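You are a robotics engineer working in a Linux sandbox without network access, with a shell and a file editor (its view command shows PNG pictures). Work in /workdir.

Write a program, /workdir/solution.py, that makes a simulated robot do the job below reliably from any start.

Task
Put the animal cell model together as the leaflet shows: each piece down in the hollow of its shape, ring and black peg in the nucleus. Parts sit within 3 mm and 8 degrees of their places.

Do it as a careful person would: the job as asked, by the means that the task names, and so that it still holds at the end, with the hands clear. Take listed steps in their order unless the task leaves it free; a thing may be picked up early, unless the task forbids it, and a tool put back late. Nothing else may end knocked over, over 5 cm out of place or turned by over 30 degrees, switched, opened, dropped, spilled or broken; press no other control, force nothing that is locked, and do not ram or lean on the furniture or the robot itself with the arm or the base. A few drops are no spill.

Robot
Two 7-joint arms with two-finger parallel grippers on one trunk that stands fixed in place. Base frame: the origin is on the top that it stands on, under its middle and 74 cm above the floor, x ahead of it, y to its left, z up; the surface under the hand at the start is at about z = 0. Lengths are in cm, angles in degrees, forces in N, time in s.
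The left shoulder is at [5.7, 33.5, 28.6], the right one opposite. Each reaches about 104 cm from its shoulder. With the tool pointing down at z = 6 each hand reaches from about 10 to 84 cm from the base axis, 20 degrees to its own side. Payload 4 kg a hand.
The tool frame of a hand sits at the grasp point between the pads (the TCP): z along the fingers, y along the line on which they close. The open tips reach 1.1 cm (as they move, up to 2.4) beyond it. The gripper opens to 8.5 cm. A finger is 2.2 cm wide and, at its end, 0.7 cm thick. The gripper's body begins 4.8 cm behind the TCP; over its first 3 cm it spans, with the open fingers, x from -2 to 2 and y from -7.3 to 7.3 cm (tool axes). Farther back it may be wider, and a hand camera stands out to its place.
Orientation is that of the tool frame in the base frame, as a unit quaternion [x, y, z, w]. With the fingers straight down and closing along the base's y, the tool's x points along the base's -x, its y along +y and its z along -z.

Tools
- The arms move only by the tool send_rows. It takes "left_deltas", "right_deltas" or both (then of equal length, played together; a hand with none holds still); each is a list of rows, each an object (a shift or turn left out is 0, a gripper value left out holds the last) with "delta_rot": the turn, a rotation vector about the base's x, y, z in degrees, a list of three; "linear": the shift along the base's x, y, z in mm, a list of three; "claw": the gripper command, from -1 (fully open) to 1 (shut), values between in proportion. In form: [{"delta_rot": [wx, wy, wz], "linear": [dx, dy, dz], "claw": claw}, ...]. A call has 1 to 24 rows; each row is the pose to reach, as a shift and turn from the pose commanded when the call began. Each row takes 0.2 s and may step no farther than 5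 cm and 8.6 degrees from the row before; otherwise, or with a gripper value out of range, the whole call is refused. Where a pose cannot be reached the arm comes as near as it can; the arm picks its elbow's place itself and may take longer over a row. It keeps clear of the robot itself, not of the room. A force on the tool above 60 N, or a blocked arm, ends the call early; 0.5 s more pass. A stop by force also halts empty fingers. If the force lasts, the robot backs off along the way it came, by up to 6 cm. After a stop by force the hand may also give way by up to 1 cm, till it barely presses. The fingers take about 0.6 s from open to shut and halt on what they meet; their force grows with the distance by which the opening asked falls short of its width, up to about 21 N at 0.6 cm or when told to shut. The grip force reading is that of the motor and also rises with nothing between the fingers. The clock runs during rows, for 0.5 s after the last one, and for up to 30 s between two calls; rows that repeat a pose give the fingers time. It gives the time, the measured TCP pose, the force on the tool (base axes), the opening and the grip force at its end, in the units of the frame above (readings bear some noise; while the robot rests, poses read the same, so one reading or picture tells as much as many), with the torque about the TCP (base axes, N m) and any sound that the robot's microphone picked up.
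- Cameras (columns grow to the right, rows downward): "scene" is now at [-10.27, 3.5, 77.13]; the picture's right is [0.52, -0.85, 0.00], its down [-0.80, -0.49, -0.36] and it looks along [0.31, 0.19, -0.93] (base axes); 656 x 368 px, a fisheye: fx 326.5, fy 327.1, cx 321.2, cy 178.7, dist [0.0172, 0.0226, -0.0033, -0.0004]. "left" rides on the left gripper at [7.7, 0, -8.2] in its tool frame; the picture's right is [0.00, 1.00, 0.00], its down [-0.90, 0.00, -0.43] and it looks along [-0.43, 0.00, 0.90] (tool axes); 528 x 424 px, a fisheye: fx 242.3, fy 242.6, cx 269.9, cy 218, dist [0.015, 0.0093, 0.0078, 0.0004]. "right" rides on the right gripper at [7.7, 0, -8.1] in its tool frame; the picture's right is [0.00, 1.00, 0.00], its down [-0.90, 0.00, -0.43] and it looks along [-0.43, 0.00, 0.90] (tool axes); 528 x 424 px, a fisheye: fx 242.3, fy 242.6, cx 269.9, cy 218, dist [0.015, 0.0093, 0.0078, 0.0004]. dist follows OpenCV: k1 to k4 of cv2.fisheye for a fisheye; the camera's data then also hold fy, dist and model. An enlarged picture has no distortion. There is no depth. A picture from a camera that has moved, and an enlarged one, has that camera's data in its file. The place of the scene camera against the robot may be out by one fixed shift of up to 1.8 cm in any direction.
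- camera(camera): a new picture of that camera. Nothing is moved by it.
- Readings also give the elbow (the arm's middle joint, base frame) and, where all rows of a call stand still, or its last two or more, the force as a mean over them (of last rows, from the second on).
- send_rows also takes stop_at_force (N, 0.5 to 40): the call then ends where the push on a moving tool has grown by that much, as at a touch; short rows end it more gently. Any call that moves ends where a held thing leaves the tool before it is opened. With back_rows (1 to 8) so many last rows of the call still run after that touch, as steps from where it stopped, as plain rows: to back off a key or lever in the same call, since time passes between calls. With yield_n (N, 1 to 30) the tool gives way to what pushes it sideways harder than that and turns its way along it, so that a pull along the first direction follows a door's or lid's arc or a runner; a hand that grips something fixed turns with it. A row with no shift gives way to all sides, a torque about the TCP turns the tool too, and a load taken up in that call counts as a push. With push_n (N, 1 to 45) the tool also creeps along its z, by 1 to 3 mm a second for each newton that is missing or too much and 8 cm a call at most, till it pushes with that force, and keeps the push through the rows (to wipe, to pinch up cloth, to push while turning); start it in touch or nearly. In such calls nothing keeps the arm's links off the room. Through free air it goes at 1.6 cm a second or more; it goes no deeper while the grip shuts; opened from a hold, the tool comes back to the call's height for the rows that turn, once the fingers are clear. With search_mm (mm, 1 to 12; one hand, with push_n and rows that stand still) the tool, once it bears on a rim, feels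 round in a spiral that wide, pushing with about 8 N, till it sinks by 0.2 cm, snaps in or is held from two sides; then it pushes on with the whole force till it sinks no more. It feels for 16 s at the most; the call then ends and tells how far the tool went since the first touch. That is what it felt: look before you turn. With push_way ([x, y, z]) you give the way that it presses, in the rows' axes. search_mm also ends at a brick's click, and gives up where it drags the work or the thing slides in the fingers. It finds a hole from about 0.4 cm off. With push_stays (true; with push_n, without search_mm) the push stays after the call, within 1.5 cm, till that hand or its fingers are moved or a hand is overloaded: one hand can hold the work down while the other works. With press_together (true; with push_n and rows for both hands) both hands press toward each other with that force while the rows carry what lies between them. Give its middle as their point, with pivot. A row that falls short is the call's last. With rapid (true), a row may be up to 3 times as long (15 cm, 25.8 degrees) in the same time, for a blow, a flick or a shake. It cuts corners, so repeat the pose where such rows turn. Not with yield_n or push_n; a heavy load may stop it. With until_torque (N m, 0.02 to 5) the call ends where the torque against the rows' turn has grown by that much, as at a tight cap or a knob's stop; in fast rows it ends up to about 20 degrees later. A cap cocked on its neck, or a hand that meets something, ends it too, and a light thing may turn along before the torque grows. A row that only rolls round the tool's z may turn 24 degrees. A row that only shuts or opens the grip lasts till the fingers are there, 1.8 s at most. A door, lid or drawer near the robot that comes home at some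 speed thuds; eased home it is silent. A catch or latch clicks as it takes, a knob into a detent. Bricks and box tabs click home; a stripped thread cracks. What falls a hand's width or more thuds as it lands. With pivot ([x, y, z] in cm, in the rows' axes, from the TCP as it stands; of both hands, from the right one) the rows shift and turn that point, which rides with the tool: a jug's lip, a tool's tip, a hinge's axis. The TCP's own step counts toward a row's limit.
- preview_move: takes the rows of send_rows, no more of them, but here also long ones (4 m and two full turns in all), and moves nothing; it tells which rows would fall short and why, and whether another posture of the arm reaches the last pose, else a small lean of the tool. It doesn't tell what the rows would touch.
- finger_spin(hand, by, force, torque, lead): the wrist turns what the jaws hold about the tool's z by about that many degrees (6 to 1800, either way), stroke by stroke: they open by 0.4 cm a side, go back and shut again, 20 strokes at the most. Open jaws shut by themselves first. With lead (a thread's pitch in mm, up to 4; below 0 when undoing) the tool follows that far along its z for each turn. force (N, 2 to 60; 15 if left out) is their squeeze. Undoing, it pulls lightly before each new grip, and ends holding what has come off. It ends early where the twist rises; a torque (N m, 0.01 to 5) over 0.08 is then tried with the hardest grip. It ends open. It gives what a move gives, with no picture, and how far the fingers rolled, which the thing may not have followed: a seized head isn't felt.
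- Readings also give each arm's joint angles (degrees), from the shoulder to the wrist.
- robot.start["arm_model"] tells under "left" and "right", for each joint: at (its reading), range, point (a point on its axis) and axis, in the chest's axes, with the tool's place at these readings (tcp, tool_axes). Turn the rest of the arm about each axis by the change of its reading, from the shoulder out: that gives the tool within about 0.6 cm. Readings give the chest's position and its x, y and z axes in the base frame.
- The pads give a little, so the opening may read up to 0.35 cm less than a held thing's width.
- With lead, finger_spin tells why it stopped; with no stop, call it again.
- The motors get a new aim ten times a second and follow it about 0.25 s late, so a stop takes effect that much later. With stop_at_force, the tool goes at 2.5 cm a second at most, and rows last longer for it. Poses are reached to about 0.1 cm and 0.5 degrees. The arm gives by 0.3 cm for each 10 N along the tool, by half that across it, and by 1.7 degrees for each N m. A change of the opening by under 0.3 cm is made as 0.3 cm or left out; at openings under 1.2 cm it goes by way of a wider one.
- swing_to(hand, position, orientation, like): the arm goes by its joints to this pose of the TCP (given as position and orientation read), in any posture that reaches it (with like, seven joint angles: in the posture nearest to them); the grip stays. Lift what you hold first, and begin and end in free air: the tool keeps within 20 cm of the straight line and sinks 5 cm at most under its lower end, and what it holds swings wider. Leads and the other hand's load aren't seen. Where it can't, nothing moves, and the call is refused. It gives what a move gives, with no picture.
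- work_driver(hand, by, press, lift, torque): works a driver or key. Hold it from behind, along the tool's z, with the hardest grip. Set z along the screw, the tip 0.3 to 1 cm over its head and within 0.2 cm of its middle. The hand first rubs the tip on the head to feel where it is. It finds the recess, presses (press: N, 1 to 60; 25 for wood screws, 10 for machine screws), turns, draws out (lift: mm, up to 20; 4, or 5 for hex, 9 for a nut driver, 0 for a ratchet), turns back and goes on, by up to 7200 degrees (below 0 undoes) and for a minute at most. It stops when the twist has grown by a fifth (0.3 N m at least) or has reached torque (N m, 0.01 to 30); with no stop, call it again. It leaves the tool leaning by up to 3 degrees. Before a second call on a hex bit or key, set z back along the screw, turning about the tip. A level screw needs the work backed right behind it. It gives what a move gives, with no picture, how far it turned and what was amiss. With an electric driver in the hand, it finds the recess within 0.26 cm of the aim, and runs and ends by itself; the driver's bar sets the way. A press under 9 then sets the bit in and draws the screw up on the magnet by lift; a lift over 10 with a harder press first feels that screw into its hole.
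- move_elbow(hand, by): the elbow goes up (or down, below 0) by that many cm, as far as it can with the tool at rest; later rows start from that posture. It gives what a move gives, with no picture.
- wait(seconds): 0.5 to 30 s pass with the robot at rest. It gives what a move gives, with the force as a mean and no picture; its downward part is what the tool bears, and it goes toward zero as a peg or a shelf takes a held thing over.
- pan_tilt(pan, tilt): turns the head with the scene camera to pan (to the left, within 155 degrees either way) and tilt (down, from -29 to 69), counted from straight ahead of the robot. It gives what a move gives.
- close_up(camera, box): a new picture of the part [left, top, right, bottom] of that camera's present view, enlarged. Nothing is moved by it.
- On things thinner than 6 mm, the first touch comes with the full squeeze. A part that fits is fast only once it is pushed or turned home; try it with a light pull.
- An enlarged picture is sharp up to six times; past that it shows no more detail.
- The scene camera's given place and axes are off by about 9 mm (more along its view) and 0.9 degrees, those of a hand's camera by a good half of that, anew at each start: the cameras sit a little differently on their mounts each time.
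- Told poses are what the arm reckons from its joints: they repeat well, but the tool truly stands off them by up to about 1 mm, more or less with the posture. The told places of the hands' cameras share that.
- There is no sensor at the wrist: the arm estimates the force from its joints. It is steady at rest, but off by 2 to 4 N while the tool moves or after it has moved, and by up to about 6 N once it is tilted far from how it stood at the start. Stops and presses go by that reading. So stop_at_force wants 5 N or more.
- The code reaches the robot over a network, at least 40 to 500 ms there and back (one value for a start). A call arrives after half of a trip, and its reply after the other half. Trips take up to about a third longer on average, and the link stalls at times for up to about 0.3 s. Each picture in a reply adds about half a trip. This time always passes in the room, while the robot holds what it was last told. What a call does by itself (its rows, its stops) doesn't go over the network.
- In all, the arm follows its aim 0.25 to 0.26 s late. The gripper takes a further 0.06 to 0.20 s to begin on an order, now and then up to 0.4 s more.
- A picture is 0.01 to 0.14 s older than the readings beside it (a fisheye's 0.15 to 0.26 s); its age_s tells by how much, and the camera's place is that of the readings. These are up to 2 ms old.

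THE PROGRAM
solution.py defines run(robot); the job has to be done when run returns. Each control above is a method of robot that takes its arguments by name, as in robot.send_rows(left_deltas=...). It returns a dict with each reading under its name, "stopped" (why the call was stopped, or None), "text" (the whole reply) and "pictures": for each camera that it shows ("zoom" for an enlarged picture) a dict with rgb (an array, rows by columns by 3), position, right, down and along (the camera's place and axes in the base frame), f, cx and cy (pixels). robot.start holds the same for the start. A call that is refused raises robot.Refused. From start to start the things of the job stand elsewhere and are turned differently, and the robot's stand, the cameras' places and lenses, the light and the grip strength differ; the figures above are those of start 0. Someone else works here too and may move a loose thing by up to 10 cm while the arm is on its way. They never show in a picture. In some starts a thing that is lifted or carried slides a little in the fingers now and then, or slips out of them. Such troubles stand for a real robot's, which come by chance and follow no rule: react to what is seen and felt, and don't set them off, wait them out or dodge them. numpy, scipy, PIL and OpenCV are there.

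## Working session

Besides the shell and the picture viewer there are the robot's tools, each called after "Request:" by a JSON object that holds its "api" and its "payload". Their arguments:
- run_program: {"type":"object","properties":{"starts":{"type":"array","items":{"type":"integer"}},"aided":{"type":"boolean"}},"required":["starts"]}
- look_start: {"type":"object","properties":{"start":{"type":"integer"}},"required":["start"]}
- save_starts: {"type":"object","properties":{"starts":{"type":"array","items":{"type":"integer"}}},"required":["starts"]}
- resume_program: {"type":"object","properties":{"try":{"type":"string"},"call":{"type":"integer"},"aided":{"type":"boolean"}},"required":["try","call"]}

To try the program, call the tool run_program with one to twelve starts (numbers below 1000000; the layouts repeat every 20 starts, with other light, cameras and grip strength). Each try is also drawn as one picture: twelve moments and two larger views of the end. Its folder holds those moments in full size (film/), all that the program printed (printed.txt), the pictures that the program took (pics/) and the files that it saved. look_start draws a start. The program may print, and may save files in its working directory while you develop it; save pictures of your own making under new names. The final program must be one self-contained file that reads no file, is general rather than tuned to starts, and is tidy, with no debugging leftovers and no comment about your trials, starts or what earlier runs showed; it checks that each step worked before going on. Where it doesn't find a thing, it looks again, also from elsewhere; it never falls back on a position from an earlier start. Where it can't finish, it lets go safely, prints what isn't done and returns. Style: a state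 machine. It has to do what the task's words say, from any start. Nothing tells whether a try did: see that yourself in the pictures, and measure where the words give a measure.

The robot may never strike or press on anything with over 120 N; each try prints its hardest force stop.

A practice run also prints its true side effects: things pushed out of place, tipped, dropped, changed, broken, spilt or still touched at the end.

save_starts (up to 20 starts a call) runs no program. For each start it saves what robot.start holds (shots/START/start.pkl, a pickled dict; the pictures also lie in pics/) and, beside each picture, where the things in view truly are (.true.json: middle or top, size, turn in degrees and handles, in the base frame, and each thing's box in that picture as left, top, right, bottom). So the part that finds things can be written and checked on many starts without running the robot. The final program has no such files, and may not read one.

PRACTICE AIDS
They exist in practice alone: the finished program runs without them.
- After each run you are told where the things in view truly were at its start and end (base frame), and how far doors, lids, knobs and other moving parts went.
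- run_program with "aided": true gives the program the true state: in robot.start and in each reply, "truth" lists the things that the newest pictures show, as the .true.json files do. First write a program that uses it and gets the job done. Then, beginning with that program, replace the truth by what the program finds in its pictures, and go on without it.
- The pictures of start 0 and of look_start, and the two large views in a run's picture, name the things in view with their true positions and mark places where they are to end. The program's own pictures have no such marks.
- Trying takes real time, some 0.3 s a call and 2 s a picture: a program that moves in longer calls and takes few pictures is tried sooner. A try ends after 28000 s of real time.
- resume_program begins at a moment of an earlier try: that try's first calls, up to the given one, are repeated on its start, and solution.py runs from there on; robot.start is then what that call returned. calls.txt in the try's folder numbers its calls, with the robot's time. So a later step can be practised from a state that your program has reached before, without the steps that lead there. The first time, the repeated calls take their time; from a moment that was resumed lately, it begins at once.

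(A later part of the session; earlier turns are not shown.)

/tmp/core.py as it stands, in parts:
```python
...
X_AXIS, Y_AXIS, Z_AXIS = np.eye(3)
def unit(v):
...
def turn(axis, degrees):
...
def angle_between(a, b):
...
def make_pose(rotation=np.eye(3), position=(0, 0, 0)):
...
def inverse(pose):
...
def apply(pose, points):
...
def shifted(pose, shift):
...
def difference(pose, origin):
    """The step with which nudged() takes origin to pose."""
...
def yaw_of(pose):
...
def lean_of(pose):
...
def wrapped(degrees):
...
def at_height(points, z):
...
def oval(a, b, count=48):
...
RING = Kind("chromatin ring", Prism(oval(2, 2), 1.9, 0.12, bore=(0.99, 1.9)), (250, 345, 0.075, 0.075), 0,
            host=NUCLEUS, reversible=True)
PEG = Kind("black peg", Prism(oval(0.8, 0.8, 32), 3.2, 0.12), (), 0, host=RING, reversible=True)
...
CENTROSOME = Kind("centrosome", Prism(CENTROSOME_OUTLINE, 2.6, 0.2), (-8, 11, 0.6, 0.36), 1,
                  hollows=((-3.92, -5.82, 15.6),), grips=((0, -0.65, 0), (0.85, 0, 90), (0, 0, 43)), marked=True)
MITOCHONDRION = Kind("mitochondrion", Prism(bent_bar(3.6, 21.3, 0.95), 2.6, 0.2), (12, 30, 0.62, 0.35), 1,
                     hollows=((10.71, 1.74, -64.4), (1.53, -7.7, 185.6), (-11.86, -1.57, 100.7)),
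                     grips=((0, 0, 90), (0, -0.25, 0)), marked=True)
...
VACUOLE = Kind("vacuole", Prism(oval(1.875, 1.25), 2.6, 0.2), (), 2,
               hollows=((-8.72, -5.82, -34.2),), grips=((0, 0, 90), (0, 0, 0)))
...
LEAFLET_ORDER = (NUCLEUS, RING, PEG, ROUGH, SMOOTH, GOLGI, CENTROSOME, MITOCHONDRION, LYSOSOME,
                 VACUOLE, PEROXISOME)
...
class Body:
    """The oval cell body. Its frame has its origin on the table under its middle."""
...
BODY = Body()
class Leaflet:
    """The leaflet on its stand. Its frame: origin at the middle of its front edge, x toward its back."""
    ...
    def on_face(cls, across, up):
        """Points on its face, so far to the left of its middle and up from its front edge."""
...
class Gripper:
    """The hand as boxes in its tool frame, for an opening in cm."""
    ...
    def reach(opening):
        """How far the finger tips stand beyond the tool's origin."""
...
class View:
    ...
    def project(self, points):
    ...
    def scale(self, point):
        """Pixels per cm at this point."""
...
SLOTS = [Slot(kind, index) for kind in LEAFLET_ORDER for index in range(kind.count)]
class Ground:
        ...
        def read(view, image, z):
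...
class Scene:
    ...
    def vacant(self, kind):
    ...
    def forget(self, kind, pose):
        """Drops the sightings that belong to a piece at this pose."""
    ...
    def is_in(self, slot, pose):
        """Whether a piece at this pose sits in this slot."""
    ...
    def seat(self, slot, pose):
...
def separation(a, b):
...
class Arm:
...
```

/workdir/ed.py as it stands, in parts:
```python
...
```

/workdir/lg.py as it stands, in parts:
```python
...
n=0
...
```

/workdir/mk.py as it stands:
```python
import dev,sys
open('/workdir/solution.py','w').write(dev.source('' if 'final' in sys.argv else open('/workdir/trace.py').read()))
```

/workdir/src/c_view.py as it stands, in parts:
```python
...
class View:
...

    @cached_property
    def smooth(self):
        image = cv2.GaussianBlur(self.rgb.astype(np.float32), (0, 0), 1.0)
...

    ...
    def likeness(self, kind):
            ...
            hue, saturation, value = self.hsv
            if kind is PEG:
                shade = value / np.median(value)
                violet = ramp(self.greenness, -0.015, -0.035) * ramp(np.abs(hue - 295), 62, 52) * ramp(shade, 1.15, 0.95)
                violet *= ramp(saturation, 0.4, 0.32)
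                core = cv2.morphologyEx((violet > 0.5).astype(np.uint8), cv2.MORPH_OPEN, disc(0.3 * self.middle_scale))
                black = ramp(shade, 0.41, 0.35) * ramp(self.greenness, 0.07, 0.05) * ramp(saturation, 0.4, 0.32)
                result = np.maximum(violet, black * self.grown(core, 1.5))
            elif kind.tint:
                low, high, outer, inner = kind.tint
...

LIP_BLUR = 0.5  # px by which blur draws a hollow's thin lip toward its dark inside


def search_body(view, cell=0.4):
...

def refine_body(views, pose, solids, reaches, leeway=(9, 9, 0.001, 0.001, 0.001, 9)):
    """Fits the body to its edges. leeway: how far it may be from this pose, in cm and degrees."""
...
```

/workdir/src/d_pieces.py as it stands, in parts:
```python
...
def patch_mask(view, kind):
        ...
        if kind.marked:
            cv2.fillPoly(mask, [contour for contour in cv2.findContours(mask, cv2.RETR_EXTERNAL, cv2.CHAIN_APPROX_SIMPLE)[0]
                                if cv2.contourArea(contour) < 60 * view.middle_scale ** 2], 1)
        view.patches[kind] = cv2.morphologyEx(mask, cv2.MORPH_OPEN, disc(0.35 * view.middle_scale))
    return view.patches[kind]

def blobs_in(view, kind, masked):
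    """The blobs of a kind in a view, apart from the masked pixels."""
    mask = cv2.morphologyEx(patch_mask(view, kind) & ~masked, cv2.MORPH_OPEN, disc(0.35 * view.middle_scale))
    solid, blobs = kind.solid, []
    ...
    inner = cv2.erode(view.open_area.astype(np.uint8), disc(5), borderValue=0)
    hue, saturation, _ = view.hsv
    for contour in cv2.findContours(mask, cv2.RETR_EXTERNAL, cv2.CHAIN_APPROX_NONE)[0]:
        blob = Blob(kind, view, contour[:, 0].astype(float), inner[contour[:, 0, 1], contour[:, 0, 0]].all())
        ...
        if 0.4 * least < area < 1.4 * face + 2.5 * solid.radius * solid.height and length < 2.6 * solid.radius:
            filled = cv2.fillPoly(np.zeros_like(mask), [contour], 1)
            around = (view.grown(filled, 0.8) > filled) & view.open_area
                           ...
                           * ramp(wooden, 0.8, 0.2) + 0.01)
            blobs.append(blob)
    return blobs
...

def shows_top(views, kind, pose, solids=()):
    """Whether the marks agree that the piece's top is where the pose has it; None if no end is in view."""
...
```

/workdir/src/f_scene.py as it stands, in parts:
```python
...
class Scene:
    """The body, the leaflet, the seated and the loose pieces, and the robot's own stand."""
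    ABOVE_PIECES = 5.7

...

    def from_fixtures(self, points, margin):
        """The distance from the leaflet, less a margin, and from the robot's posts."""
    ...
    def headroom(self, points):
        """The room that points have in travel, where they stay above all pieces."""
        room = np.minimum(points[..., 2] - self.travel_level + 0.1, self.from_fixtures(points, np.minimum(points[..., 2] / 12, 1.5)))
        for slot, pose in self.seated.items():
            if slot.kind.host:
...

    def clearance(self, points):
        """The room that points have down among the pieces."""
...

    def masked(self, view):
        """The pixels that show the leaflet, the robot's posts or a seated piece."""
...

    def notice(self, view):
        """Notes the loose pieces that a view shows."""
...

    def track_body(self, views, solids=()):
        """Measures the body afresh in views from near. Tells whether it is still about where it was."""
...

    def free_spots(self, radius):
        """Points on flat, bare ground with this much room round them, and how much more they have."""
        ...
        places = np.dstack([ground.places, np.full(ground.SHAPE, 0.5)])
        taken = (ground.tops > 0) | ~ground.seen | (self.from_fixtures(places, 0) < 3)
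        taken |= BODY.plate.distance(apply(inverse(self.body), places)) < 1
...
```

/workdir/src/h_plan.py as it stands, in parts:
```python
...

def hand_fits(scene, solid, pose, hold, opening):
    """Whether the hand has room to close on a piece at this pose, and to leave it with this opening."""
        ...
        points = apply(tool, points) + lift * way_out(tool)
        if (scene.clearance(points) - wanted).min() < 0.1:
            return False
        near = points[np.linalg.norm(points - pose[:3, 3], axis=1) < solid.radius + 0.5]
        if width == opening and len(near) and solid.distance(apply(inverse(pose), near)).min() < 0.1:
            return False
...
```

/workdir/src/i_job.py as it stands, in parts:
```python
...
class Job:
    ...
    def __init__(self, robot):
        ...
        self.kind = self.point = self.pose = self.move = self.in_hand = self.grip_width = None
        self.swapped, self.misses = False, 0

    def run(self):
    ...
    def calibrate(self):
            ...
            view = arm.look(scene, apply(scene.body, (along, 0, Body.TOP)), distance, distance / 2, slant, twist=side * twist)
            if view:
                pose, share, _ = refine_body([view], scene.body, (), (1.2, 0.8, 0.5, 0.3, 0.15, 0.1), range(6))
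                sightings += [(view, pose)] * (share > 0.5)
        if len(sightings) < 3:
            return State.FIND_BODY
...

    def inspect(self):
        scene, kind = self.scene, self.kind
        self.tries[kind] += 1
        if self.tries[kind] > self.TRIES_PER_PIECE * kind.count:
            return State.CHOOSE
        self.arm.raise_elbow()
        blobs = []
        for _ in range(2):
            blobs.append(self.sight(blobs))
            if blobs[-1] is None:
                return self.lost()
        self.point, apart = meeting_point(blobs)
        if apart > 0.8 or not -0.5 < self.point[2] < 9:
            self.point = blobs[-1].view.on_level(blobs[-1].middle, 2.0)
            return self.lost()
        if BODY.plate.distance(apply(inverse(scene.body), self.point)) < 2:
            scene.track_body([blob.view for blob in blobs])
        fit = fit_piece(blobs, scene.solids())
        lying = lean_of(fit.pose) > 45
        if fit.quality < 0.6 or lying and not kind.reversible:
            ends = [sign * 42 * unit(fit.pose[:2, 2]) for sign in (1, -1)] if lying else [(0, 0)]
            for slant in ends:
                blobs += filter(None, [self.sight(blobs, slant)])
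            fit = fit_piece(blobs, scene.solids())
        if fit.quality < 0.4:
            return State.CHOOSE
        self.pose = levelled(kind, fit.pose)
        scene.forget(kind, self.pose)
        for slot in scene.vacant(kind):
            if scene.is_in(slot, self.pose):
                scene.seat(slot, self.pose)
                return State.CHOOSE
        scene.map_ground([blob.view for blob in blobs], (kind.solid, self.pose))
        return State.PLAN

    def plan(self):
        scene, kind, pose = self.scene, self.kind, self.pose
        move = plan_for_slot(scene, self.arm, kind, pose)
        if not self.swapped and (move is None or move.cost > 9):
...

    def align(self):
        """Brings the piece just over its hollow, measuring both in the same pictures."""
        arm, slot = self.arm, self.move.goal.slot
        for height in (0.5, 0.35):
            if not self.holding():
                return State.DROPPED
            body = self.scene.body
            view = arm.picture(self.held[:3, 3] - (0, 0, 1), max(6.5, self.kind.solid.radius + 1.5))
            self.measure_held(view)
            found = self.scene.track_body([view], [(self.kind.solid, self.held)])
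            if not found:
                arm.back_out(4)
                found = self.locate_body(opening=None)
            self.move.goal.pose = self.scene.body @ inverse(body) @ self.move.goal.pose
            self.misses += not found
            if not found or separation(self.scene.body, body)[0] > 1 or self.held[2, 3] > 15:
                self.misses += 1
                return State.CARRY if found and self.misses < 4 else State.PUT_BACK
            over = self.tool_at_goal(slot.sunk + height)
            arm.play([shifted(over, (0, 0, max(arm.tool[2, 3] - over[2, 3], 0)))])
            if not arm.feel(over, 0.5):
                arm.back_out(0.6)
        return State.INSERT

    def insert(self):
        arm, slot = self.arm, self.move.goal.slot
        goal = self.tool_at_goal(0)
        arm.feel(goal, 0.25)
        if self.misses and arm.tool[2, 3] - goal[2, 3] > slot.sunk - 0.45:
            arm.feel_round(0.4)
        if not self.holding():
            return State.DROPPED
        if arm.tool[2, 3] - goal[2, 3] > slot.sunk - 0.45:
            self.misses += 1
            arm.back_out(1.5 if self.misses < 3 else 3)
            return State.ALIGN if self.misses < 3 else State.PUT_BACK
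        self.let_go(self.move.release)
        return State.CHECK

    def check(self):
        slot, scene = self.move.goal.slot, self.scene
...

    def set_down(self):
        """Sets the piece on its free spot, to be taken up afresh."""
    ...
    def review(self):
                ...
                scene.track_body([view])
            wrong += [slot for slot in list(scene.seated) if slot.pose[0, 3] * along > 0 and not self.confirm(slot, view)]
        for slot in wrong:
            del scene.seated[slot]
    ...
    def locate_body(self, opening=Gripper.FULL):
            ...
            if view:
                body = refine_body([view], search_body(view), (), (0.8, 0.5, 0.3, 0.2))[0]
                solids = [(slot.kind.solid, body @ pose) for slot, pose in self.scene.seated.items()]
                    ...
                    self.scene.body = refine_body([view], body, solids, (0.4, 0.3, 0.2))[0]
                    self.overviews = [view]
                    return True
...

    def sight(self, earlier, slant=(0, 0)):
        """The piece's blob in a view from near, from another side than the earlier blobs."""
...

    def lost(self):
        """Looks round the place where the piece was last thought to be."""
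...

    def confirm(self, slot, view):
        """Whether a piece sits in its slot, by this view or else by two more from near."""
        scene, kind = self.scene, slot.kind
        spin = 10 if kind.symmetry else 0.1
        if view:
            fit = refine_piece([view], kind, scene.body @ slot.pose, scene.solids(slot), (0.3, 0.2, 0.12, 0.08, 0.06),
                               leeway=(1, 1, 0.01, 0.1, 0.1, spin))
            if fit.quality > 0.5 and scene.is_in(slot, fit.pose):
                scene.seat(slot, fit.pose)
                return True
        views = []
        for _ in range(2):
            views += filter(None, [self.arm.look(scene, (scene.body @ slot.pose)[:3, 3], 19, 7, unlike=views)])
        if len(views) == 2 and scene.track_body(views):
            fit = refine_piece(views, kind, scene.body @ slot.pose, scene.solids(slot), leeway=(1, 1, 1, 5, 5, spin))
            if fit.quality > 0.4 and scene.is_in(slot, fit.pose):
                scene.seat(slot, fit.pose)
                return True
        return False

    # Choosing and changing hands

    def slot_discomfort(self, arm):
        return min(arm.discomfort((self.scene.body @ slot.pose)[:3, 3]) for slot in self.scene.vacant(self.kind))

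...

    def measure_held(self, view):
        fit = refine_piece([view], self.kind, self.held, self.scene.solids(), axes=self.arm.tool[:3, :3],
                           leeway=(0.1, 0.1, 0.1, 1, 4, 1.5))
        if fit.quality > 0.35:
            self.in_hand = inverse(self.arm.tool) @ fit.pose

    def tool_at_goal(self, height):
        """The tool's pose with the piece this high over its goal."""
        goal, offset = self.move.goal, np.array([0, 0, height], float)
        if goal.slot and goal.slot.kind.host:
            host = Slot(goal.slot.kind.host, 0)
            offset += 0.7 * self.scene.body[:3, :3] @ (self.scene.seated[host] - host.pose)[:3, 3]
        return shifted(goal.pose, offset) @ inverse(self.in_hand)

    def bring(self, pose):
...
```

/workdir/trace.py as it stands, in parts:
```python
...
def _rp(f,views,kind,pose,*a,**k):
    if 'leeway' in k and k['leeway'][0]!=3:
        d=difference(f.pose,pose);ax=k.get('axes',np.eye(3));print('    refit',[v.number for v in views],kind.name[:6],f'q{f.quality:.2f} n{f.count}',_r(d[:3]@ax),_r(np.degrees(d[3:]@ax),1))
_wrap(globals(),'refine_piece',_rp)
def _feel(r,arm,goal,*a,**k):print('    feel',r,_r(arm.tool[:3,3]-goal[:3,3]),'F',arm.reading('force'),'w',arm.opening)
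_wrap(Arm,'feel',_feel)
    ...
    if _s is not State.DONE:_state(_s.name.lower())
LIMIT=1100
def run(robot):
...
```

View /workdir/v/a.png

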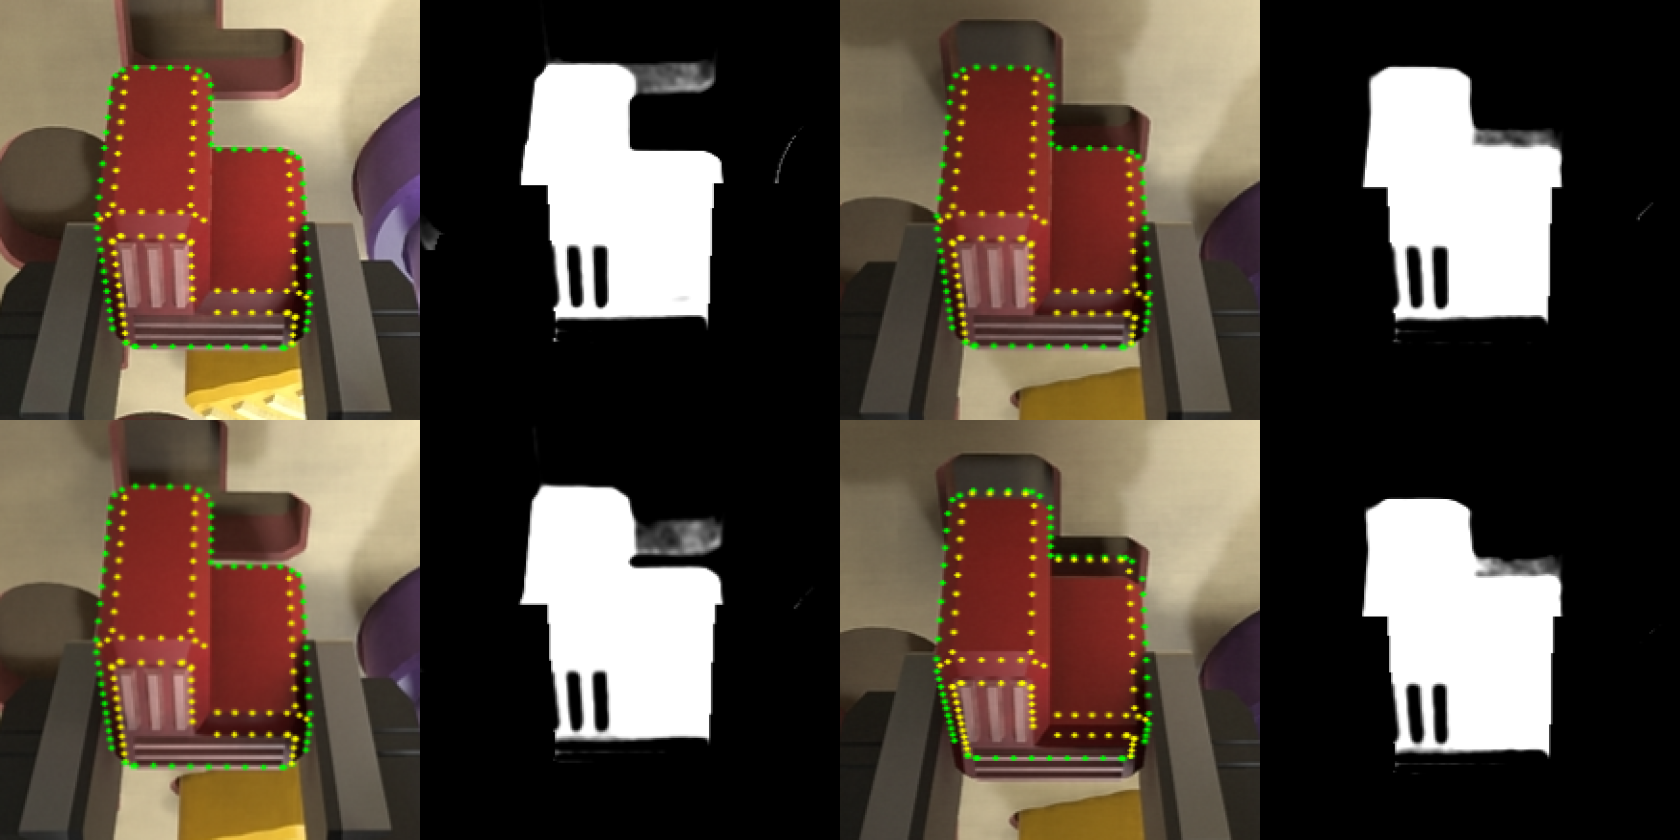

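```bash
cd /workdir && cat > e1.py <<'E'
from ed import *
# peg colour next to the ring
between('c_view.py','            if kind is PEG:\n                shade','            elif kind.tint:','''            if kind is PEG:
                shade, dull = value / np.median(value), ramp(saturation, 0.4, 0.32)
                violet = ramp(self.greenness, -0.015, -0.035) * ramp(np.abs(hue - 295), 62, 52)
                by_others = self.grown(self.thick(violet * np.maximum(ramp(shade, 0.9, 1.1), 1 - dull), 0.3), 1.2)
                violet *= dull * ramp(shade + 0.45 * by_others, 1.1, 0.95)
                black = dull * ramp(shade, 0.41, 0.35) * ramp(self.greenness, 0.07, 0.05)
                result = np.maximum(violet, black * self.grown(self.thick(violet, 0.3), 1.5))
''')
sub('c_view.py','''    @cached_property
    def open_area''','''    def thick(self, area, least):
        """The parts of an area that are at least so many cm wide."""
        return cv2.morphologyEx((area > 0.5).astype(np.uint8), cv2.MORPH_OPEN, disc(least * self.middle_scale))

    @cached_property
    def open_area''')
sub('d_pieces.py','cv2.morphologyEx(mask, cv2.MORPH_OPEN, disc(0.35 * view.middle_scale))','view.thick(mask, 0.35)')
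sub('d_pieces.py','cv2.morphologyEx(patch_mask(view, kind) & ~masked, cv2.MORPH_OPEN, disc(0.35 * view.middle_scale))','view.thick(patch_mask(view, kind) & ~masked, 0.35)')
sub('d_pieces.py','''def blobs_in(''','''def credibility(view, kind, area):
    """How far an area of a kind's colour can be trusted not to be the floor, a hollow or another piece's shade."""
    hue, saturation, value = view.hsv
    inside, around = area > 0, (view.grown(area, 0.8) > area) & view.open_area
    if not around.any():
        return 0.0
    trust = ramp(np.mean((hue[around] < 50) & (saturation[around] > 0.4) & ~view.cream[around]), 0.8, 0.2)
    if kind is MITOCHONDRION:
        trust *= ramp(np.percentile(saturation[inside], 80), 0.52, 0.64)
    elif kind is VACUOLE:
        trust *= ramp(np.percentile(saturation[inside], 80), 0.15, 0.08)
    elif kind is RING:
        trust *= ramp(np.percentile(value[inside], 80) / np.median(value), 0.6, 0.85)
    elif kind is PEG:
        trust *= 0.2 + 0.8 * ramp(np.mean((view.greenness[around] < -0.04) & (hue[around] > 240)), 0.4, 0.15)
    return trust * view.likeness(kind)[inside].mean()


def blobs_in(''')
between('d_pieces.py','            filled = cv2.fillPoly(np.zeros_like','            blobs.append(blob)','''            trust = credibility(view, kind, cv2.fillPoly(np.zeros_like(mask), [contour], 1))
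            blob.weight = trust * min(area / face, 1) * (1 if blob.whole else 0.4) + 0.01
''')
sub('d_pieces.py','''    hue, saturation, _ = view.hsv
    for contour in''','''    for contour in''')
sub('d_pieces.py','''def shows_top(''','''def refine_held(view, kind, pose, solids):
    """Fits a piece in the fingers, where it may have slid or swivelled."""
    tool = view.tool
    refine = partial(refine_piece, [view], kind, solids=solids, axes=tool[:3, :3])
    fit = refine(pose, reaches=(0.2, 0.12, 0.08, 0.06), leeway=(0.1, 0.1, 0.1, 1, 4, 1.5))
    if fit.quality > 0.75:
        return fit
    pads = tool @ make_pose(position=(0, 0, Gripper.reach(view.opening) - Gripper.PAD_HALF_WIDTH))
    starts = [shifted(pads @ make_pose(turn(Y_AXIS, swivel)) @ inverse(pads) @ pose, (0, 0, -slide))
              for swivel in (0, -12, 12, -26, 26) for slide in (-0.4, 0, 0.4, 0.9)]
    others = [refine(start, reaches=(0.3, 0.2, 0.12, 0.08, 0.06), leeway=(0.4, 0.1, 0.4, 1, 10, 1.5)) for start in starts]
    other = max(others, key=lambda other: other.quality)
    return other if other.quality > fit.quality + 0.08 else fit


def shows_top(''')
# scene
sub('f_scene.py','ABOVE_PIECES = 5.7','ABOVE_PIECES = 7.8')
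between('f_scene.py','    def from_fixtures','    def clearance','''    def from_fixtures(self, points):
        """The room that points have from the leaflet and from the robot's posts."""
        room = np.min([np.maximum(np.hypot(points[..., 0] - x, points[..., 1] - y) - radius, points[..., 2] - top)
                       for x, y, radius, top in self.posts], 0)
        if self.leaflet is None:
            return room
        margin = np.minimum(points[..., 2] / 12, 1.5)
        return np.minimum(room, Leaflet.distance(apply(inverse(self.leaflet), points)) - margin)

    def headroom(self, points):
        """The room that points have in travel, where they stay above all pieces."""
        return np.minimum(points[..., 2] - self.travel_level + 0.1, self.from_fixtures(points))

''')
sub('f_scene.py','self.from_fixtures(points, np.minimum(points[..., 2] / 12, 1.5)))\n        low','self.from_fixtures(points))\n        low')
sub('f_scene.py','self.from_fixtures(places, 0)','self.from_fixtures(places)')
between('f_scene.py','    def masked(self','    def notice','''    def fixtures_cover(self, view):
        """The pixels that show the leaflet or the robot's posts."""
        across, up = np.meshgrid(np.linspace(-21.3, 21.3, 12), np.linspace(0, 31, 9))
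        area = view.hull_of(apply(self.leaflet, Leaflet.on_face(across.ravel(), up.ravel())))
        for x, y, radius, top in self.posts:
            area |= view.hull_of(np.vstack([at_height(oval(radius - 1, radius - 1, 16) + (x, y), z)
                                            for z in np.linspace(0, min(top, 50), 10)]))
        return area

    def seated_covers(self, view):
        """For each seated piece in the view, its kind and the pixels that show it."""
        places = [(slot.kind, self.body @ pose) for slot, pose in self.seated.items()]
        return [(kind, view.grown(view.cover(kind.solid, place), 0.25)) for kind, place in places
                if view.shows(place[None, :3, 3], -kind.solid.radius * view.middle_scale)[0]]

    def blobs(self, view, kinds):
        """The blobs of loose pieces of these kinds."""
        fixtures, seated, blobs = self.fixtures_cover(view), self.seated_covers(view), []
        inside = view.hull_of(apply(self.body, at_height(BODY.plate.middles - 0.3 * BODY.plate.normals, Body.TOP)))
        wall = self.body_cover(view) & ~inside & (view.hsv[1] < 0.72)
        for kind in kinds:
            masks = [fixtures] + [area for other, area in seated if other is kind or kind is VACUOLE]
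            masks += [wall] * (kind in (CENTROSOME, MITOCHONDRION))
            blobs += blobs_in(view, kind, np.max(masks, 0))
        return blobs

    def map_ground(self, views, own=None):
        masks = [np.max([self.fixtures_cover(view), self.body_cover(view)]
                        + [area for _, area in self.seated_covers(view)], 0) for view in views]
        self.ground.update(views, masks, own)

''')
between('f_scene.py','    def track_body','    def free_spots','''    def allows(self, solid, pose):
        """Whether a piece can be at this pose without standing in the table, the body or a seated piece."""
        points = apply(pose, solid.surface)
        depths = [other.distance(apply(inverse(place), points)).min() for other, place in self.solids()]
        return min(depths + [points[:, 2].min()]) > -0.55

    def fit_body(self, views, solids=()):
        """Fits the body afresh to views from near."""
        return refine_body(views, self.body, self.solids()[1:] + list(solids), (0.6, 0.35, 0.2, 0.1),
                           (0.5, 0.5, 0.1, 0.001, 0.001, 1))

''')
E
python3 e1.py
cat > t5.py <<'E'
from rec import *
from multiprocessing import Pool
def one(run):
    R=rec(run);out=[];rng=np.random.default_rng(0)
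    for n,r in enumerate(R):
        if r['state']=='align' and np.linalg.norm(view(r).eye-r['point'])<30:
            v=view(r);sc=scene(r);k=KN[r['kind']];P=r['tool']@r['in_hand']
            sc.seated={s:s.pose for s in sc.seated};t0=time.time()
            f=refine_held(v,k,P,sc.solids());t=time.time()-t0
            pads=r['tool']@make_pose(position=(0,0,1.2));e=[]
            for _ in range(3):
                Q=shifted(pads@make_pose(turn(Y_AXIS,rng.uniform(-18,18)))@inverse(pads)@P,(0,0,rng.uniform(0,.8)))
                g=refine_held(v,k,Q,sc.solids());foot=np.array([0,0,-1.]);e.append((np.linalg.norm(apply(g.pose,foot)-apply(f.pose,foot)),angle_between(g.pose[:3,2],f.pose[:3,2]),g.quality))
            out.append((k.name[:6],run[-1],n,f.quality,*separation(f.pose,P),t,np.array(e)))
    return out
if __name__=='__main__':
    O=sum(Pool(3).map(one,['009_start2','009_start3','009_start4']),[])
    for k in LEAFLET_ORDER:
        A=[o for o in O if o[0]==k.name[:6]]
        if A:
            E=np.vstack([o[7] for o in A]);print(k.name[:6],len(A),'q',np.percentile([o[3] for o in A],[0,50,100]).round(2),'max change',np.max([o[4:7] for o in A],0).round(2),'perturbed err',np.percentile(E[:,0],[50,90,100]).round(2),np.percentile(E[:,1],[50,90,100]).round(1),'bad q',E[E[:,0]>.2,2].round(2)[:8])
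    for o in O:
        if o[4]>.15 or o[5]>2.5:print(o[:3],np.round(o[3:7],2))
E
time python3 t5.py
```

```text
nucleu 6 q [0.88 0.9  0.9 ] max change [0.08 0.46 0.13] perturbed err [0.01 0.06 0.1 ] [0.1 0.5 0.5] bad q []
chroma 8 q [0.88 0.9  0.94] max change [0.08 8.1  0.11] perturbed err [0.02 0.05 0.16] [0.1 0.4 1.3] bad q []
black  2 q [0.77 0.8  0.83] max change [0.02 0.45 0.18] perturbed err [0.15 0.18 0.19] [0.6 0.6 0.6] bad q []
rough  6 q [0.78 0.81 0.87] max change [0.21 4.15 0.13] perturbed err [0.04 0.12 0.13] [0.1 0.5 0.6] bad q []
smooth 6 q [0.83 0.89 0.96] max change [0.39 1.93 0.45] perturbed err [0.06 0.1  0.13] [0.1 0.2 0.4] bad q []
golgi  6 q [0.83 0.87 0.9 ] max change [0.09 0.43 0.11] perturbed err [0.02 0.04 0.04] [0.1 0.2 0.3] bad q []
centro 14 q [0.75 0.81 0.91] max change [0.1  1.17 0.1 ] perturbed err [0.04 0.08 0.17] [0.3 0.7 1.3] bad q []
mitoch 23 q [0.62 0.81 0.94] max change [ 1.09 16.12  0.62] perturbed err [0.06 0.23 1.86] [ 0.2  0.5 26.7] bad q [0.59 0.79 0.81 0.75 0.77 0.73 0.63 0.63]
lysoso 12 q [0.81 0.89 0.96] max change [0.11 0.87 0.09] perturbed err [0.08 0.11 0.14] [0.3 0.5 0.7] bad q []
vacuol 10 q [0.87 0.92 0.95] max change [0.1  0.43 0.08] perturbed err [0.02 0.06 0.08] [0.1 0.5 0.7] bad q []
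peroxi 18 q [0.89 0.91 0.97] max change [0.07 0.87 0.09] perturbed err [0.06 0.11 0.13] [0.1 0.3 0.4] bad q []
('chroma', '2', 33) [0.88 0.08 8.1  0.09]
('rough ', '3', 77) [0.81 0.21 4.15 0.12]
('mitoch', '3', 107) [0.81 0.22 0.23 0.6 ]
('smooth', '4', 132) [0.96 0.39 0.15 0.45]
('smooth', '4', 133) [0.96 0.36 0.86 0.33]
('mitoch', '4', 173) [0.68 0.87 9.52 0.53]
('mitoch', '4', 174) [0.67 0.87 9.71 0.44]
('mitoch', '4', 175) [0.71 0.88 9.88 0.5 ]
('mitoch', '4', 176) [ 0.62  1.09 16.12  0.41]
real	0m55.482s
user	1m48.698s
sys	0m0.454s
```

```bash
cd /workdir && cat > t1.py <<'E'
from rec import *
from multiprocessing import Pool
def one(run):
    R=rec(run);out=[]
    for n,r in enumerate(R):
        if r['state']=='align' and np.linalg.norm(view(r).eye-r['point'])<30:
            v=view(r);sc=scene(r);k=KN[r['kind']];P=r['tool']@r['in_hand']
            f=refine_held(v,k,P,sc.solids())
            T=[true_pose(t) for t in r['truth'] if KINDS.get(t['name']) is k]
            if not T:continue
            T=min(T,key=lambda T:np.linalg.norm(T[:3,3]-P[:3,3]));ax=r['tool'][:3,:3]
            out.append((k.name[:6],run[-1],n,(P[:3,3]-T[:3,3])@ax,(f.pose[:3,3]-T[:3,3])@ax,f.quality))
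    return out
O=sum(Pool(3).map(one,['009_start2','009_start3','009_start4']),[])
np.set_printoptions(suppress=True,precision=2)
for k in LEAFLET_ORDER:
    A=[o for o in O if o[0]==k.name[:6] and not(o[1]=='4' and 172<o[2]<177)]
    if A:print(k.name[:6],'prior',np.mean([o[3] for o in A],0),np.std([o[3] for o in A],0),'fit',np.mean([o[4] for o in A],0),np.std([o[4] for o in A],0))
for o in O:
    if np.linalg.norm(o[3]-o[4])>.15:print(o)
E
python3 t1.py;  python3 lg.py 009_start4 'smooth.*(align|insert|check)'
```

```text
nucleu prior [-0.01 -0.06 -0.13] [0.04 0.06 0.05] fit [ 0.01 -0.05 -0.1 ] [0.05 0.06 0.04]
chroma prior [-0.   -0.01 -0.12] [0.08 0.05 0.05] fit [ 0.01 -0.01 -0.09] [0.07 0.06 0.03]
black  prior [ 0.03 -0.07 -0.02] [0.03 0.05 0.05] fit [ 0.02 -0.07 -0.03] [0.03 0.05 0.03]
rough  prior [ 0.01 -0.02 -0.13] [0.1  0.05 0.08] fit [ 0.04 -0.03 -0.12] [0.05 0.06 0.03]
smooth prior [ 0.08  0.02 -0.16] [0.04 0.02 0.13] fit [ 0.02  0.01 -0.03] [0.1  0.03 0.02]
golgi  prior [ 0.01  0.02 -0.07] [0.04 0.03 0.05] fit [ 0.01  0.02 -0.09] [0.04 0.03 0.03]
centro prior [-0.03 -0.01  0.01] [0.1  0.04 0.04] fit [-0.02 -0.    0.01] [0.1  0.04 0.03]
mitoch prior [ 0.02 -0.01 -0.1 ] [0.08 0.05 0.09] fit [ 0.02 -0.02 -0.08] [0.07 0.07 0.06]
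lysoso prior [ 0.    0.   -0.04] [0.05 0.04 0.08] fit [ 0.02 -0.   -0.03] [0.04 0.05 0.07]
vacuol prior [ 0.06  0.04 -0.11] [0.06 0.04 0.04] fit [ 0.06  0.05 -0.11] [0.03 0.05 0.03]
peroxi prior [-0.05 -0.01  0.  ] [0.06 0.03 0.04] fit [-0.06 -0.   -0.  ] [0.06 0.03 0.03]
('rough ', '3', 77, array([-0.2 , -0.07, -0.26]), array([-0.01, -0.04, -0.18]), 0.8111709564150006)
('mitoch', '3', 107, array([ 0.04, -0.01, -0.25]), array([ 0.05,  0.02, -0.03]), 0.8107736745325405)
('smooth', '4', 132, array([ 0.1 ,  0.  , -0.32]), array([-0.13, -0.01, -0.  ]), 0.9623309059314912)
('smooth', '4', 133, array([ 0.06,  0.01, -0.36]), array([-0.09, -0.03, -0.04]), 0.955661709177739)
('mitoch', '4', 173, array([-0.43,  0.01,  0.93]), array([-0.13,  0.  ,  0.12]), 0.6841841959747605)
('mitoch', '4', 174, array([-0.47,  0.06,  0.89]), array([-0.1 ,  0.03,  0.11]), 0.6656789460859261)
('mitoch', '4', 175, array([-0.51,  0.  ,  0.89]), array([-0.1 , -0.05,  0.1 ]), 0.7106284324452697)
('mitoch', '4', 176, array([-0.52,  0.01,  0.88]), array([ 0.03, -0.05,  1.81]), 0.6197412840905894)
    refit [132] smooth q0.67 n14 [-0.03, -0.0, -0.01] [-0.0, -0.7, -0.0]
    body [132] [-0.11, 0.07, -0.06] 0.2 s0.90 n55
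    feel True [-0.03, -0.0, 0.01] F [1.1, -1.4, 0.7] w 1.4
    refit [133] smooth q0.71 n13 [0.02, -0.03, 0.01] [-0.0, -0.3, -0.2]
    body [133] [0.04, 0.01, -0.0] -0.1 s0.92 n45
    feel True [0.01, -0.07, 0.03] F [1.0, -1.2, 1.5] w 1.4
380 r smooth align->INSERT cpu0.2
    ! send_rows stopped in row 6 (right hand): the force on the tool changed by as much as was asked; the commanded pose now l
    feel False [0.11, -0.01, 0.28] F [1.2, -0.9, 1.5] w 1.4
    grip 2.62 -> 2.6 0.1
385 r smooth insert->CHECK cpu0.0
    body [134] [-0.04, -0.01, -0.02] -0.1 s0.87 n68
    refit [134] smooth q0.75 n51 [-0.07, 0.05, -0.0] [-0.0, -0.0, -0.1]
385 r smooth check->CHOOSE cpu0.1
```

```bash
cd /workdir && cat > e1.py <<'E'
from ed import *
sub('d_pieces.py','''    other = max(others, key=lambda other: other.quality)
    return other if other.quality > fit.quality + 0.08 else fit
''','''    return max([fit] + others, key=lambda other: other.quality + 0.06 * (other is fit)
               - 0.06 * np.linalg.norm(other.pose[:3, 3] - pose[:3, 3]))
''')
sub('h_plan.py','''def hand_fits(scene, solid, pose, hold, opening):''','''def hand_fits(scene, solid, pose, hold, opening, margin=0.1):''')
sub('h_plan.py','''.min() < 0.1:
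            return False
        near''','''.min() < margin:
            return False
        near''')
sub('h_plan.py','near)).min() < 0.1:','near)).min() < margin:')
J='i_job.py'
sub(J,'''        self.swapped, self.misses = False, 0
''','''        self.swapped, self.misses, self.doubts = False, 0, 0
''')
between(J,'    def inspect(self):','    def plan(self):','''    def inspect(self):
        """Measures the piece from two sides, and from more where it lies or fits badly."""
        scene, kind = self.scene, self.kind
        self.tries[kind] += 1
        if self.tries[kind] > self.TRIES_PER_PIECE * kind.count:
            return State.CHOOSE
        self.arm.raise_elbow()
        slant = turn(Z_AXIS, 137 * self.doubts)[:2, 0] * min(14, 14 * self.doubts)
        self.doubts += 1
        views, blobs = [], []
        while len(blobs) < 2:
            blobs += self.sight(views, slant)
            if len(views) > 2 * len(blobs) or views[-1] is None:
                return self.lost()
        self.point, apart = meeting_point(blobs)
        if apart > 0.8 or not -0.5 < self.point[2] < 9:
            self.point = blobs[-1].view.on_level(blobs[-1].middle, 2.0)
            return self.lost()
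        if BODY.plate.distance(apply(inverse(scene.body), self.point)) < 2 and not self.track_body(views):
            self.locate_body()
        fit = fit_piece(blobs, scene.solids())
        lying = lean_of(fit.pose) > 45
        if fit.quality < 0.6 or lying and not kind.reversible:
            for slant in [sign * 42 * unit(fit.pose[:2, 2]) for sign in (1, -1)] if lying else [(0, 0)]:
                blobs += self.sight(views, slant)
            fit = fit_piece(blobs, scene.solids())
        if fit.quality < 0.4 or not scene.allows(kind.solid, fit.pose):
            return State.CHOOSE
        self.pose, self.doubts = levelled(kind, fit.pose), 0
        scene.forget(kind, self.pose)
        for slot in scene.vacant(kind):
            if scene.is_in(slot, self.pose):
                scene.seat(slot, self.pose)
                return State.CHOOSE
        scene.map_ground([blob.view for blob in blobs], (kind.solid, self.pose))
        return State.PLAN

''')
between(J,'    def align(self):','    def set_down(self):','''    def align(self):
        """Brings the piece just over its hollow, measuring both in the same pictures."""
        arm, scene, move, solid = self.arm, self.scene, self.move, self.kind.solid
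        for height in (0.7, 0.35):
            view = arm.picture(self.held[:3, 3] - (0, 0, 1), max(6.5, solid.radius + 1.5))
            if not self.holding():
                return State.DROPPED
            if not self.measure_held(view):
                return State.PUT_BACK
            body = scene.body
            tracked = self.track_body([view], [(solid, self.held)])
            found = tracked or self.locate_body(opening=None)
            move.goal.pose = scene.body @ inverse(body) @ move.goal.pose
            if not tracked:
                self.misses += 1
                return State.CARRY if found and self.misses < 4 else State.PUT_BACK
            if not hand_fits(scene, solid, move.goal.pose, Hold(inverse(self.in_hand), move.hold.width), move.release, -0.3):
                return State.PUT_BACK
            over = self.tool_at_goal(move.goal.slot.sunk + height)
            arm.play(straight(arm.tool, shifted(over, (0, 0, max(arm.tool[2, 3] - over[2, 3], 0))), 1.0))
            if not arm.feel(over, 0.5):
                return self.miss()
        return State.INSERT

    def insert(self):
        arm, rim = self.arm, self.move.goal.slot.sunk
        goal = self.tool_at_goal(0)
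        arm.feel(goal, 0.25)
        if self.misses and rim - 0.45 < arm.tool[2, 3] - goal[2, 3] < rim + 0.3:
            arm.feel_round(0.4)
        if not self.holding():
            return State.DROPPED
        if arm.tool[2, 3] - goal[2, 3] > rim - 0.45:
            return self.miss()
        self.let_go(self.move.release)
        return State.CHECK

    def check(self):
        slot, scene = self.move.goal.slot, self.scene
        self.point = (scene.body @ slot.pose)[:3, 3]
        view = self.arm.picture(self.point, max(6.5, self.kind.solid.radius + 1.5))
        return State.CHOOSE if self.confirm(slot, view) else State.INSPECT

''')
sub(J,'''            if view:
                scene.track_body([view])
            wrong += [slot for slot in list(scene.seated) if slot.pose[0, 3] * along > 0 and not self.confirm(slot, view)]
''','''            wrong += [slot for slot in list(scene.seated) if slot.pose[0, 3] * along > 0 and not self.confirm(slot, view)]
''')
sub(J,'''                pose, share, _ = refine_body([view], scene.body, (), (1.2, 0.8, 0.5, 0.3, 0.15, 0.1), range(6))
                sightings += [(view, pose)] * (share > 0.5)
''','''                fit = refine_body([view], scene.body, (), (1.2, 0.8, 0.5, 0.3, 0.15, 0.1), UNCALIBRATED)
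                sightings += [(view, fit.pose)] * (fit.quality > 0.5)
''')
between(J,'                body = refine_body([view], search_body','                    self.overviews = [view]','''                body = refine_body([view], search_body(view), (), (0.8, 0.5, 0.3, 0.2)).pose
                solids = [(slot.kind.solid, body @ pose) for slot, pose in self.scene.seated.items()]
                fit = refine_body([view], body, solids, (0.4, 0.3, 0.2, 0.15), UNCALIBRATED)
                if fit.quality > 0.5 and fit.count > 50:
                    self.scene.body = refine_body([view], body, solids, (0.8, 0.4, 0.3, 0.2)).pose
''')
sub('c_view.py','''leeway=(9, 9, 0.001, 0.001, 0.001, 9)):''','''leeway=ON_TABLE):''')
sub('c_view.py','''LIP_BLUR = 0.5  # px by which blur draws a hollow's thin lip toward its dark inside
''','''LIP_BLUR = 0.5  # px by which blur draws a hollow's thin lip toward its dark inside
ON_TABLE, UNCALIBRATED = (9, 9, 0.001, 0.001, 0.001, 20), (9, 9, 9, 20, 20, 20)  # leeways of the body's pose
''')
between(J,'    def sight(self','    def lost(self','''    def sight(self, views, slant):
        """The piece's blob, if any, in one more view from near, which is added to the views."""
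        half = max(7, self.kind.solid.radius + 2.7)
        views.append(self.arm.look(self.scene, self.point, 21, half, slant, filter(None, views)))
        for again in (True, False):
            blobs = self.scene.blobs(views[-1], [self.kind]) if views[-1] else []
            blobs = [blob for blob in blobs if blob.misses(self.point) < 5 and blob.weight > 0.05]
            if not blobs:
                return []
            blob = max(blobs, key=lambda blob: blob.weight - 0.12 * blob.misses(self.point))
            centred, point = blob.misses(self.point) < 2, blob.view.on_level(blob.middle, self.point[2])
            if len(views) == 1:
                self.point = point
            if blob.whole and centred or not again:
                return [blob]
            views[-1] = self.arm.picture(point, half)

    def track_body(self, views, solids=()):
        """Measures the body afresh in views from near. Tells whether it is still about where it was."""
        views = [view for view in views if view]
        fit = self.scene.fit_body(views, solids)
        if fit.count < 30 or fit.quality < 0.6:
            wide = self.arm.picture(views[-1].on_level(views[-1].size * (0.5, 0.3), Body.TOP), 20)
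            fit = self.scene.fit_body(views + [wide], solids)
        if fit.quality < 0.5 or fit.count < 20:
            return False
        self.scene.body = fit.pose
        return True

''')
between(J,'    def confirm(self','    # Choosing and changing hands','''    def confirm(self, slot, view):
        """Whether a piece sits in its slot, by this view or else by two more from near."""
        scene, kind = self.scene, slot.kind
        spin = 10 if kind.symmetry else 0.1

        def seen_in(views, leeway, least):
            if not all(views) or not self.track_body(views, [(kind.solid, scene.body @ slot.pose)]):
                return False
            fits = [refine_piece(views, kind, scene.body @ slot.pose, scene.solids(slot), reaches, leeway=(*leeway, spin))
                    for reaches in ((0.2, 0.12, 0.08, 0.06), (0.4, 0.25, 0.15, 0.08, 0.06))]
            fit = max(fits, key=lambda fit: fit.quality)
            if fit.quality < least or not scene.is_in(slot, fit.pose):
                return False
            scene.seat(slot, fit.pose)
            return True

        if seen_in([view], (1, 1, 0.01, 0.1, 0.1), 0.55):
            return True
        views = []
        for _ in range(2):
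            views.append(self.arm.look(scene, (scene.body @ slot.pose)[:3, 3], 19, 7, unlike=filter(None, views)))
        return seen_in(views, (1, 1, 1, 5, 5), 0.4)

''')
between(J,'    def measure_held(self','    def tool_at_goal','''    def measure_held(self, view):
        """Measures how the piece sits in the fingers. Tells whether that could be made out."""
        fit = refine_held(view, self.kind, self.held, self.scene.solids())
        if fit.quality > 0.45:
            self.in_hand = inverse(self.arm.tool) @ fit.pose
        return fit.quality > 0.45

    def miss(self):
        """Lifts the piece off what it met, to try once more or to give it up."""
        self.misses += 1
        self.arm.back_out(1.5 if self.misses < 3 else 3)
        return State.ALIGN if self.misses < 3 else State.PUT_BACK

''')
s=open('trace.py').read()
s=s.replace('''_r(r[0][:3,3]-p[:3,3]),f'{wrapped(yaw_of(r[0])-yaw_of(p)):.1f} s{r[1]:.2f} n{r[2]}\'''','''_r(r.pose[:3,3]-p[:3,3]),f'{wrapped(yaw_of(r.pose)-yaw_of(p)):.1f} s{r.quality:.2f} n{r.count}\'''')
s=s.replace("if 'leeway' in k and k['leeway'][0]!=3:","if 'leeway' in k and k['leeway'][0]!=3 and 'axes' not in k:")
s=s.replace("def _feel(","""def _rh(f,v,kind,pose,sol):
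    d=difference(f.pose,pose);ax=v.tool[:3,:3];print('    held',v.number,kind.name[:6],f'q{f.quality:.2f} n{f.count}',_r(d[:3]@ax),_r(np.degrees(d[3:]@ax),1))
_wrap(globals(),'refine_held',_rh)
def _feel(""")
s=s.replace('LIMIT=1100','LIMIT=1300')
open('trace.py','w').write(s)
E
python3 e1.py
cat > t6.py <<'E'
from rec import *
from multiprocessing import Pool
def one(run):
    R=rec(run);out=[]
    for n,r in enumerate(R):
        if r['state'] in('check','review') and r['kind']:
            v=view(r);sc=scene(r);sc.seated={s:s.pose for s in sc.seated}
            if np.linalg.norm(v.eye-r['point'])>30:continue
            for s in SLOTS:
                P=sc.body@s.pose
                T=[t for t in r['truth'] if KINDS.get(t['name']) is s.kind and np.linalg.norm(np.array(t['centre'])-P[:3,3])<.45]
                if T and np.linalg.norm(P[:3,3]-r['point'])<(.5 if r['state']=='check' or np.linalg.norm(v.eye-r['point'])<22 else 9):
                    b=sc.fit_body([v],[(s.kind.solid,P)]);P=b.pose@s.pose;sc.body=b.pose
                    f=max([refine_piece([v],s.kind,P,sc.solids(s),re,leeway=(1,1,.01,.1,.1,10 if s.kind.symmetry else .1)) for re in((0.2, 0.12, 0.08, 0.06), (0.4, 0.25, 0.15, 0.08, 0.06))],key=lambda f:f.quality)
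                    out.append((s.kind.name[:6],r['state'],run[-1],n,f.quality,*separation(f.pose,P),b.quality,b.count))
    return out
if __name__=='__main__':
    O=sum(Pool(3).map(one,['009_start2','009_start3','009_start4']),[])
    for k in LEAFLET_ORDER:
      for st in('check','review'):
        A=np.array([o[4:] for o in O if o[0]==k.name[:6] and o[1]==st])
        if len(A):print(k.name[:6],st,len(A),'q',np.percentile(A[:,0],[0,50,100]).round(2),'max off',A[:,1:3].max(0).round(2),'body',A[:,3:].min(0).round(2))
E
time python3 t6.py; python3 t4.py
```

```text
nucleu check 3 q [0.72 0.78 0.78] max off [0.06 0.01] body [ 0.93 90.  ]
nucleu review 16 q [0.43 0.59 0.78] max off [0.15 0.01] body [ 0.98 10.  ]
chroma check 11 q [0.41 0.6  0.78] max off [0.2  0.01] body [ 0.93 10.  ]
chroma review 20 q [0.49 0.6  0.72] max off [0.27 0.  ] body [0. 0.]
black  check 1 q [0.61 0.61 0.61] max off [0.14 0.  ] body [  0.99 108.  ]
black  review 12 q [0.31 0.42 0.54] max off [0.19 0.  ] body [0. 0.]
smooth review 2 q [0.58 0.69 0.79] max off [0.06 0.51] body [  1. 112.]
golgi  check 3 q [0.74 0.78 0.79] max off [0.07 0.35] body [ 0.96 46.  ]
golgi  review 11 q [0.46 0.55 0.85] max off [0.2 5. ] body [ 1. 36.]
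centro check 3 q [0.59 0.68 0.73] max off [0.17 1.46] body [ 0.89 61.  ]
centro review 15 q [0.37 0.57 0.76] max off [0.13 3.21] body [ 0.98 35.  ]
mitoch check 9 q [0.6  0.72 0.79] max off [0.08 0.7 ] body [ 0.85 29.  ]
mitoch review 18 q [0.41 0.61 0.78] max off [0.17 1.07] body [ 0.97 37.  ]
lysoso check 6 q [0.84 0.85 0.88] max off [0.09 0.  ] body [ 0.83 24.  ]
lysoso review 14 q [0.65 0.77 0.88] max off [0.1 0. ] body [ 0.98 84.  ]
vacuol check 3 q [0.79 0.79 0.9 ] max off [0.08 0.97] body [0.93 9.  ]
vacuol review 7 q [0.68 0.72 0.84] max off [0.1  1.32] body [ 0.98 88.  ]
peroxi check 3 q [0.81 0.84 0.87] max off [0.08 0.8 ] body [ 0.96 25.  ]
peroxi review 9 q [0.47 0.7  0.93] max off [0.08 2.26] body [ 1. 38.]
nucleus True 47 w[0.21 0.3  1.   1.   1.01] sat[0.4  0.42 0.45 0.48 0.49] val[0.93 0.95 1.06 1.36 1.46]
chromati True 80 w[0.2  0.26 0.95 1.   1.01] sat[0.14 0.16 0.19 0.26 0.29] val[0.75 1.11 1.28 1.56 1.89]
black pe True 86 w[0.39 0.4  0.99 1.   1.  ] sat[0.07 0.07 0.13 0.19 0.25] val[0.23 0.31 0.48 0.78 0.8 ]
black pe False 32 w[0.21 0.22 0.74 0.99 1.  ] sat[0.04 0.06 0.14 0.27 0.28] val[0.19 0.25 0.3  0.46 0.76]
rough re True 58 w[0.26 0.32 0.81 0.99 1.  ] sat[0.49 0.5  0.56 0.63 0.65] val[0.6  0.94 1.2  1.36 1.55]
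smooth r True 63 w[0.21 0.36 0.92 1.   1.  ] sat[0.46 0.5  0.58 0.63 0.64] val[0.68 0.82 1.01 1.25 1.39]
smooth r False 3 w[0.31 0.32 0.38 0.4  0.4 ] sat[0.44 0.44 0.44 0.44 0.44] val[0.76 0.77 0.83 0.88 0.88]
golgi bo True 57 w[0.22 0.31 0.75 0.94 0.97] sat[0.52 0.54 0.66 0.76 0.8 ] val[1.02 1.2  1.35 1.51 1.9 ]
centroso True 56 w[0.26 0.38 0.89 1.   1.  ] sat[0.62 0.65 0.71 0.76 0.76] val[0.5  0.67 1.06 1.33 1.58]
mitochon True 195 w[0.2  0.22 0.85 1.   1.01] sat[0.6  0.65 0.74 0.79 0.82] val[0.69 1.06 1.39 1.67 2.07]
mitochon False 8 w[0.2  0.21 0.29 0.69 0.84] sat[0.62 0.63 0.64 0.83 0.85] val[0.42 0.45 0.53 1.03 1.22]
lysosome True 126 w[0.25 0.36 0.98 0.99 1.  ] sat[0.41 0.44 0.47 0.49 0.51] val[0.45 0.74 0.99 1.23 1.42]
vacuole True 59 w[0.23 0.38 0.96 0.99 1.  ] sat[0.02 0.02 0.03 0.05 0.05] val[1.03 1.31 1.48 1.66 2.  ]
vacuole False 11 w[0.21 0.21 0.25 0.48 0.53] sat[0.02 0.02 0.07 0.09 0.09] val[0.68 0.68 0.97 1.53 1.75]
peroxiso True 60 w[0.22 0.41 0.98 0.99 0.99] sat[0.42 0.46 0.54 0.61 0.62] val[0.8  1.02 1.3  1.71 1.89]
real	0m11.226s
user	0m17.124s
sys	0m0.402s
```

```bash
cd /workdir && cat > t1.py <<'E'
from rec import *
O=pickle.load(open('/tmp/o.pkl','rb'));ims=[];lab=[];seen=set();C={}
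for o in O:
    if not o[1] and o[2]>.3:
        a,b=o[5].split();key=(a,o[0],tuple((o[6]/6).round()))
        if key in seen:continue
        seen.add(key)
        if a not in C:C[a]=rec(a) if a.startswith('009') else load(int(a))['V']
        v=view(C[a][int(b)]) if a.startswith('009') else C[a][b]
        r=int(v.scale(o[6])*6);u=tuple(v.project(o[6]));ims+=[cv2.getRectSubPix(x,(2*r,2*r),u) for x in (v.rgb,(v.likeness(KN[o[0]])*255).astype(np.uint8))];lab+=[o[0][:5]+f' {o[2]:.1f}',a[-3:]+' '+b[-8:]]
mont(ims,12,'v/a.png',(150,150),lab)
E
python3 t1.py
```

```text
(no output)
```

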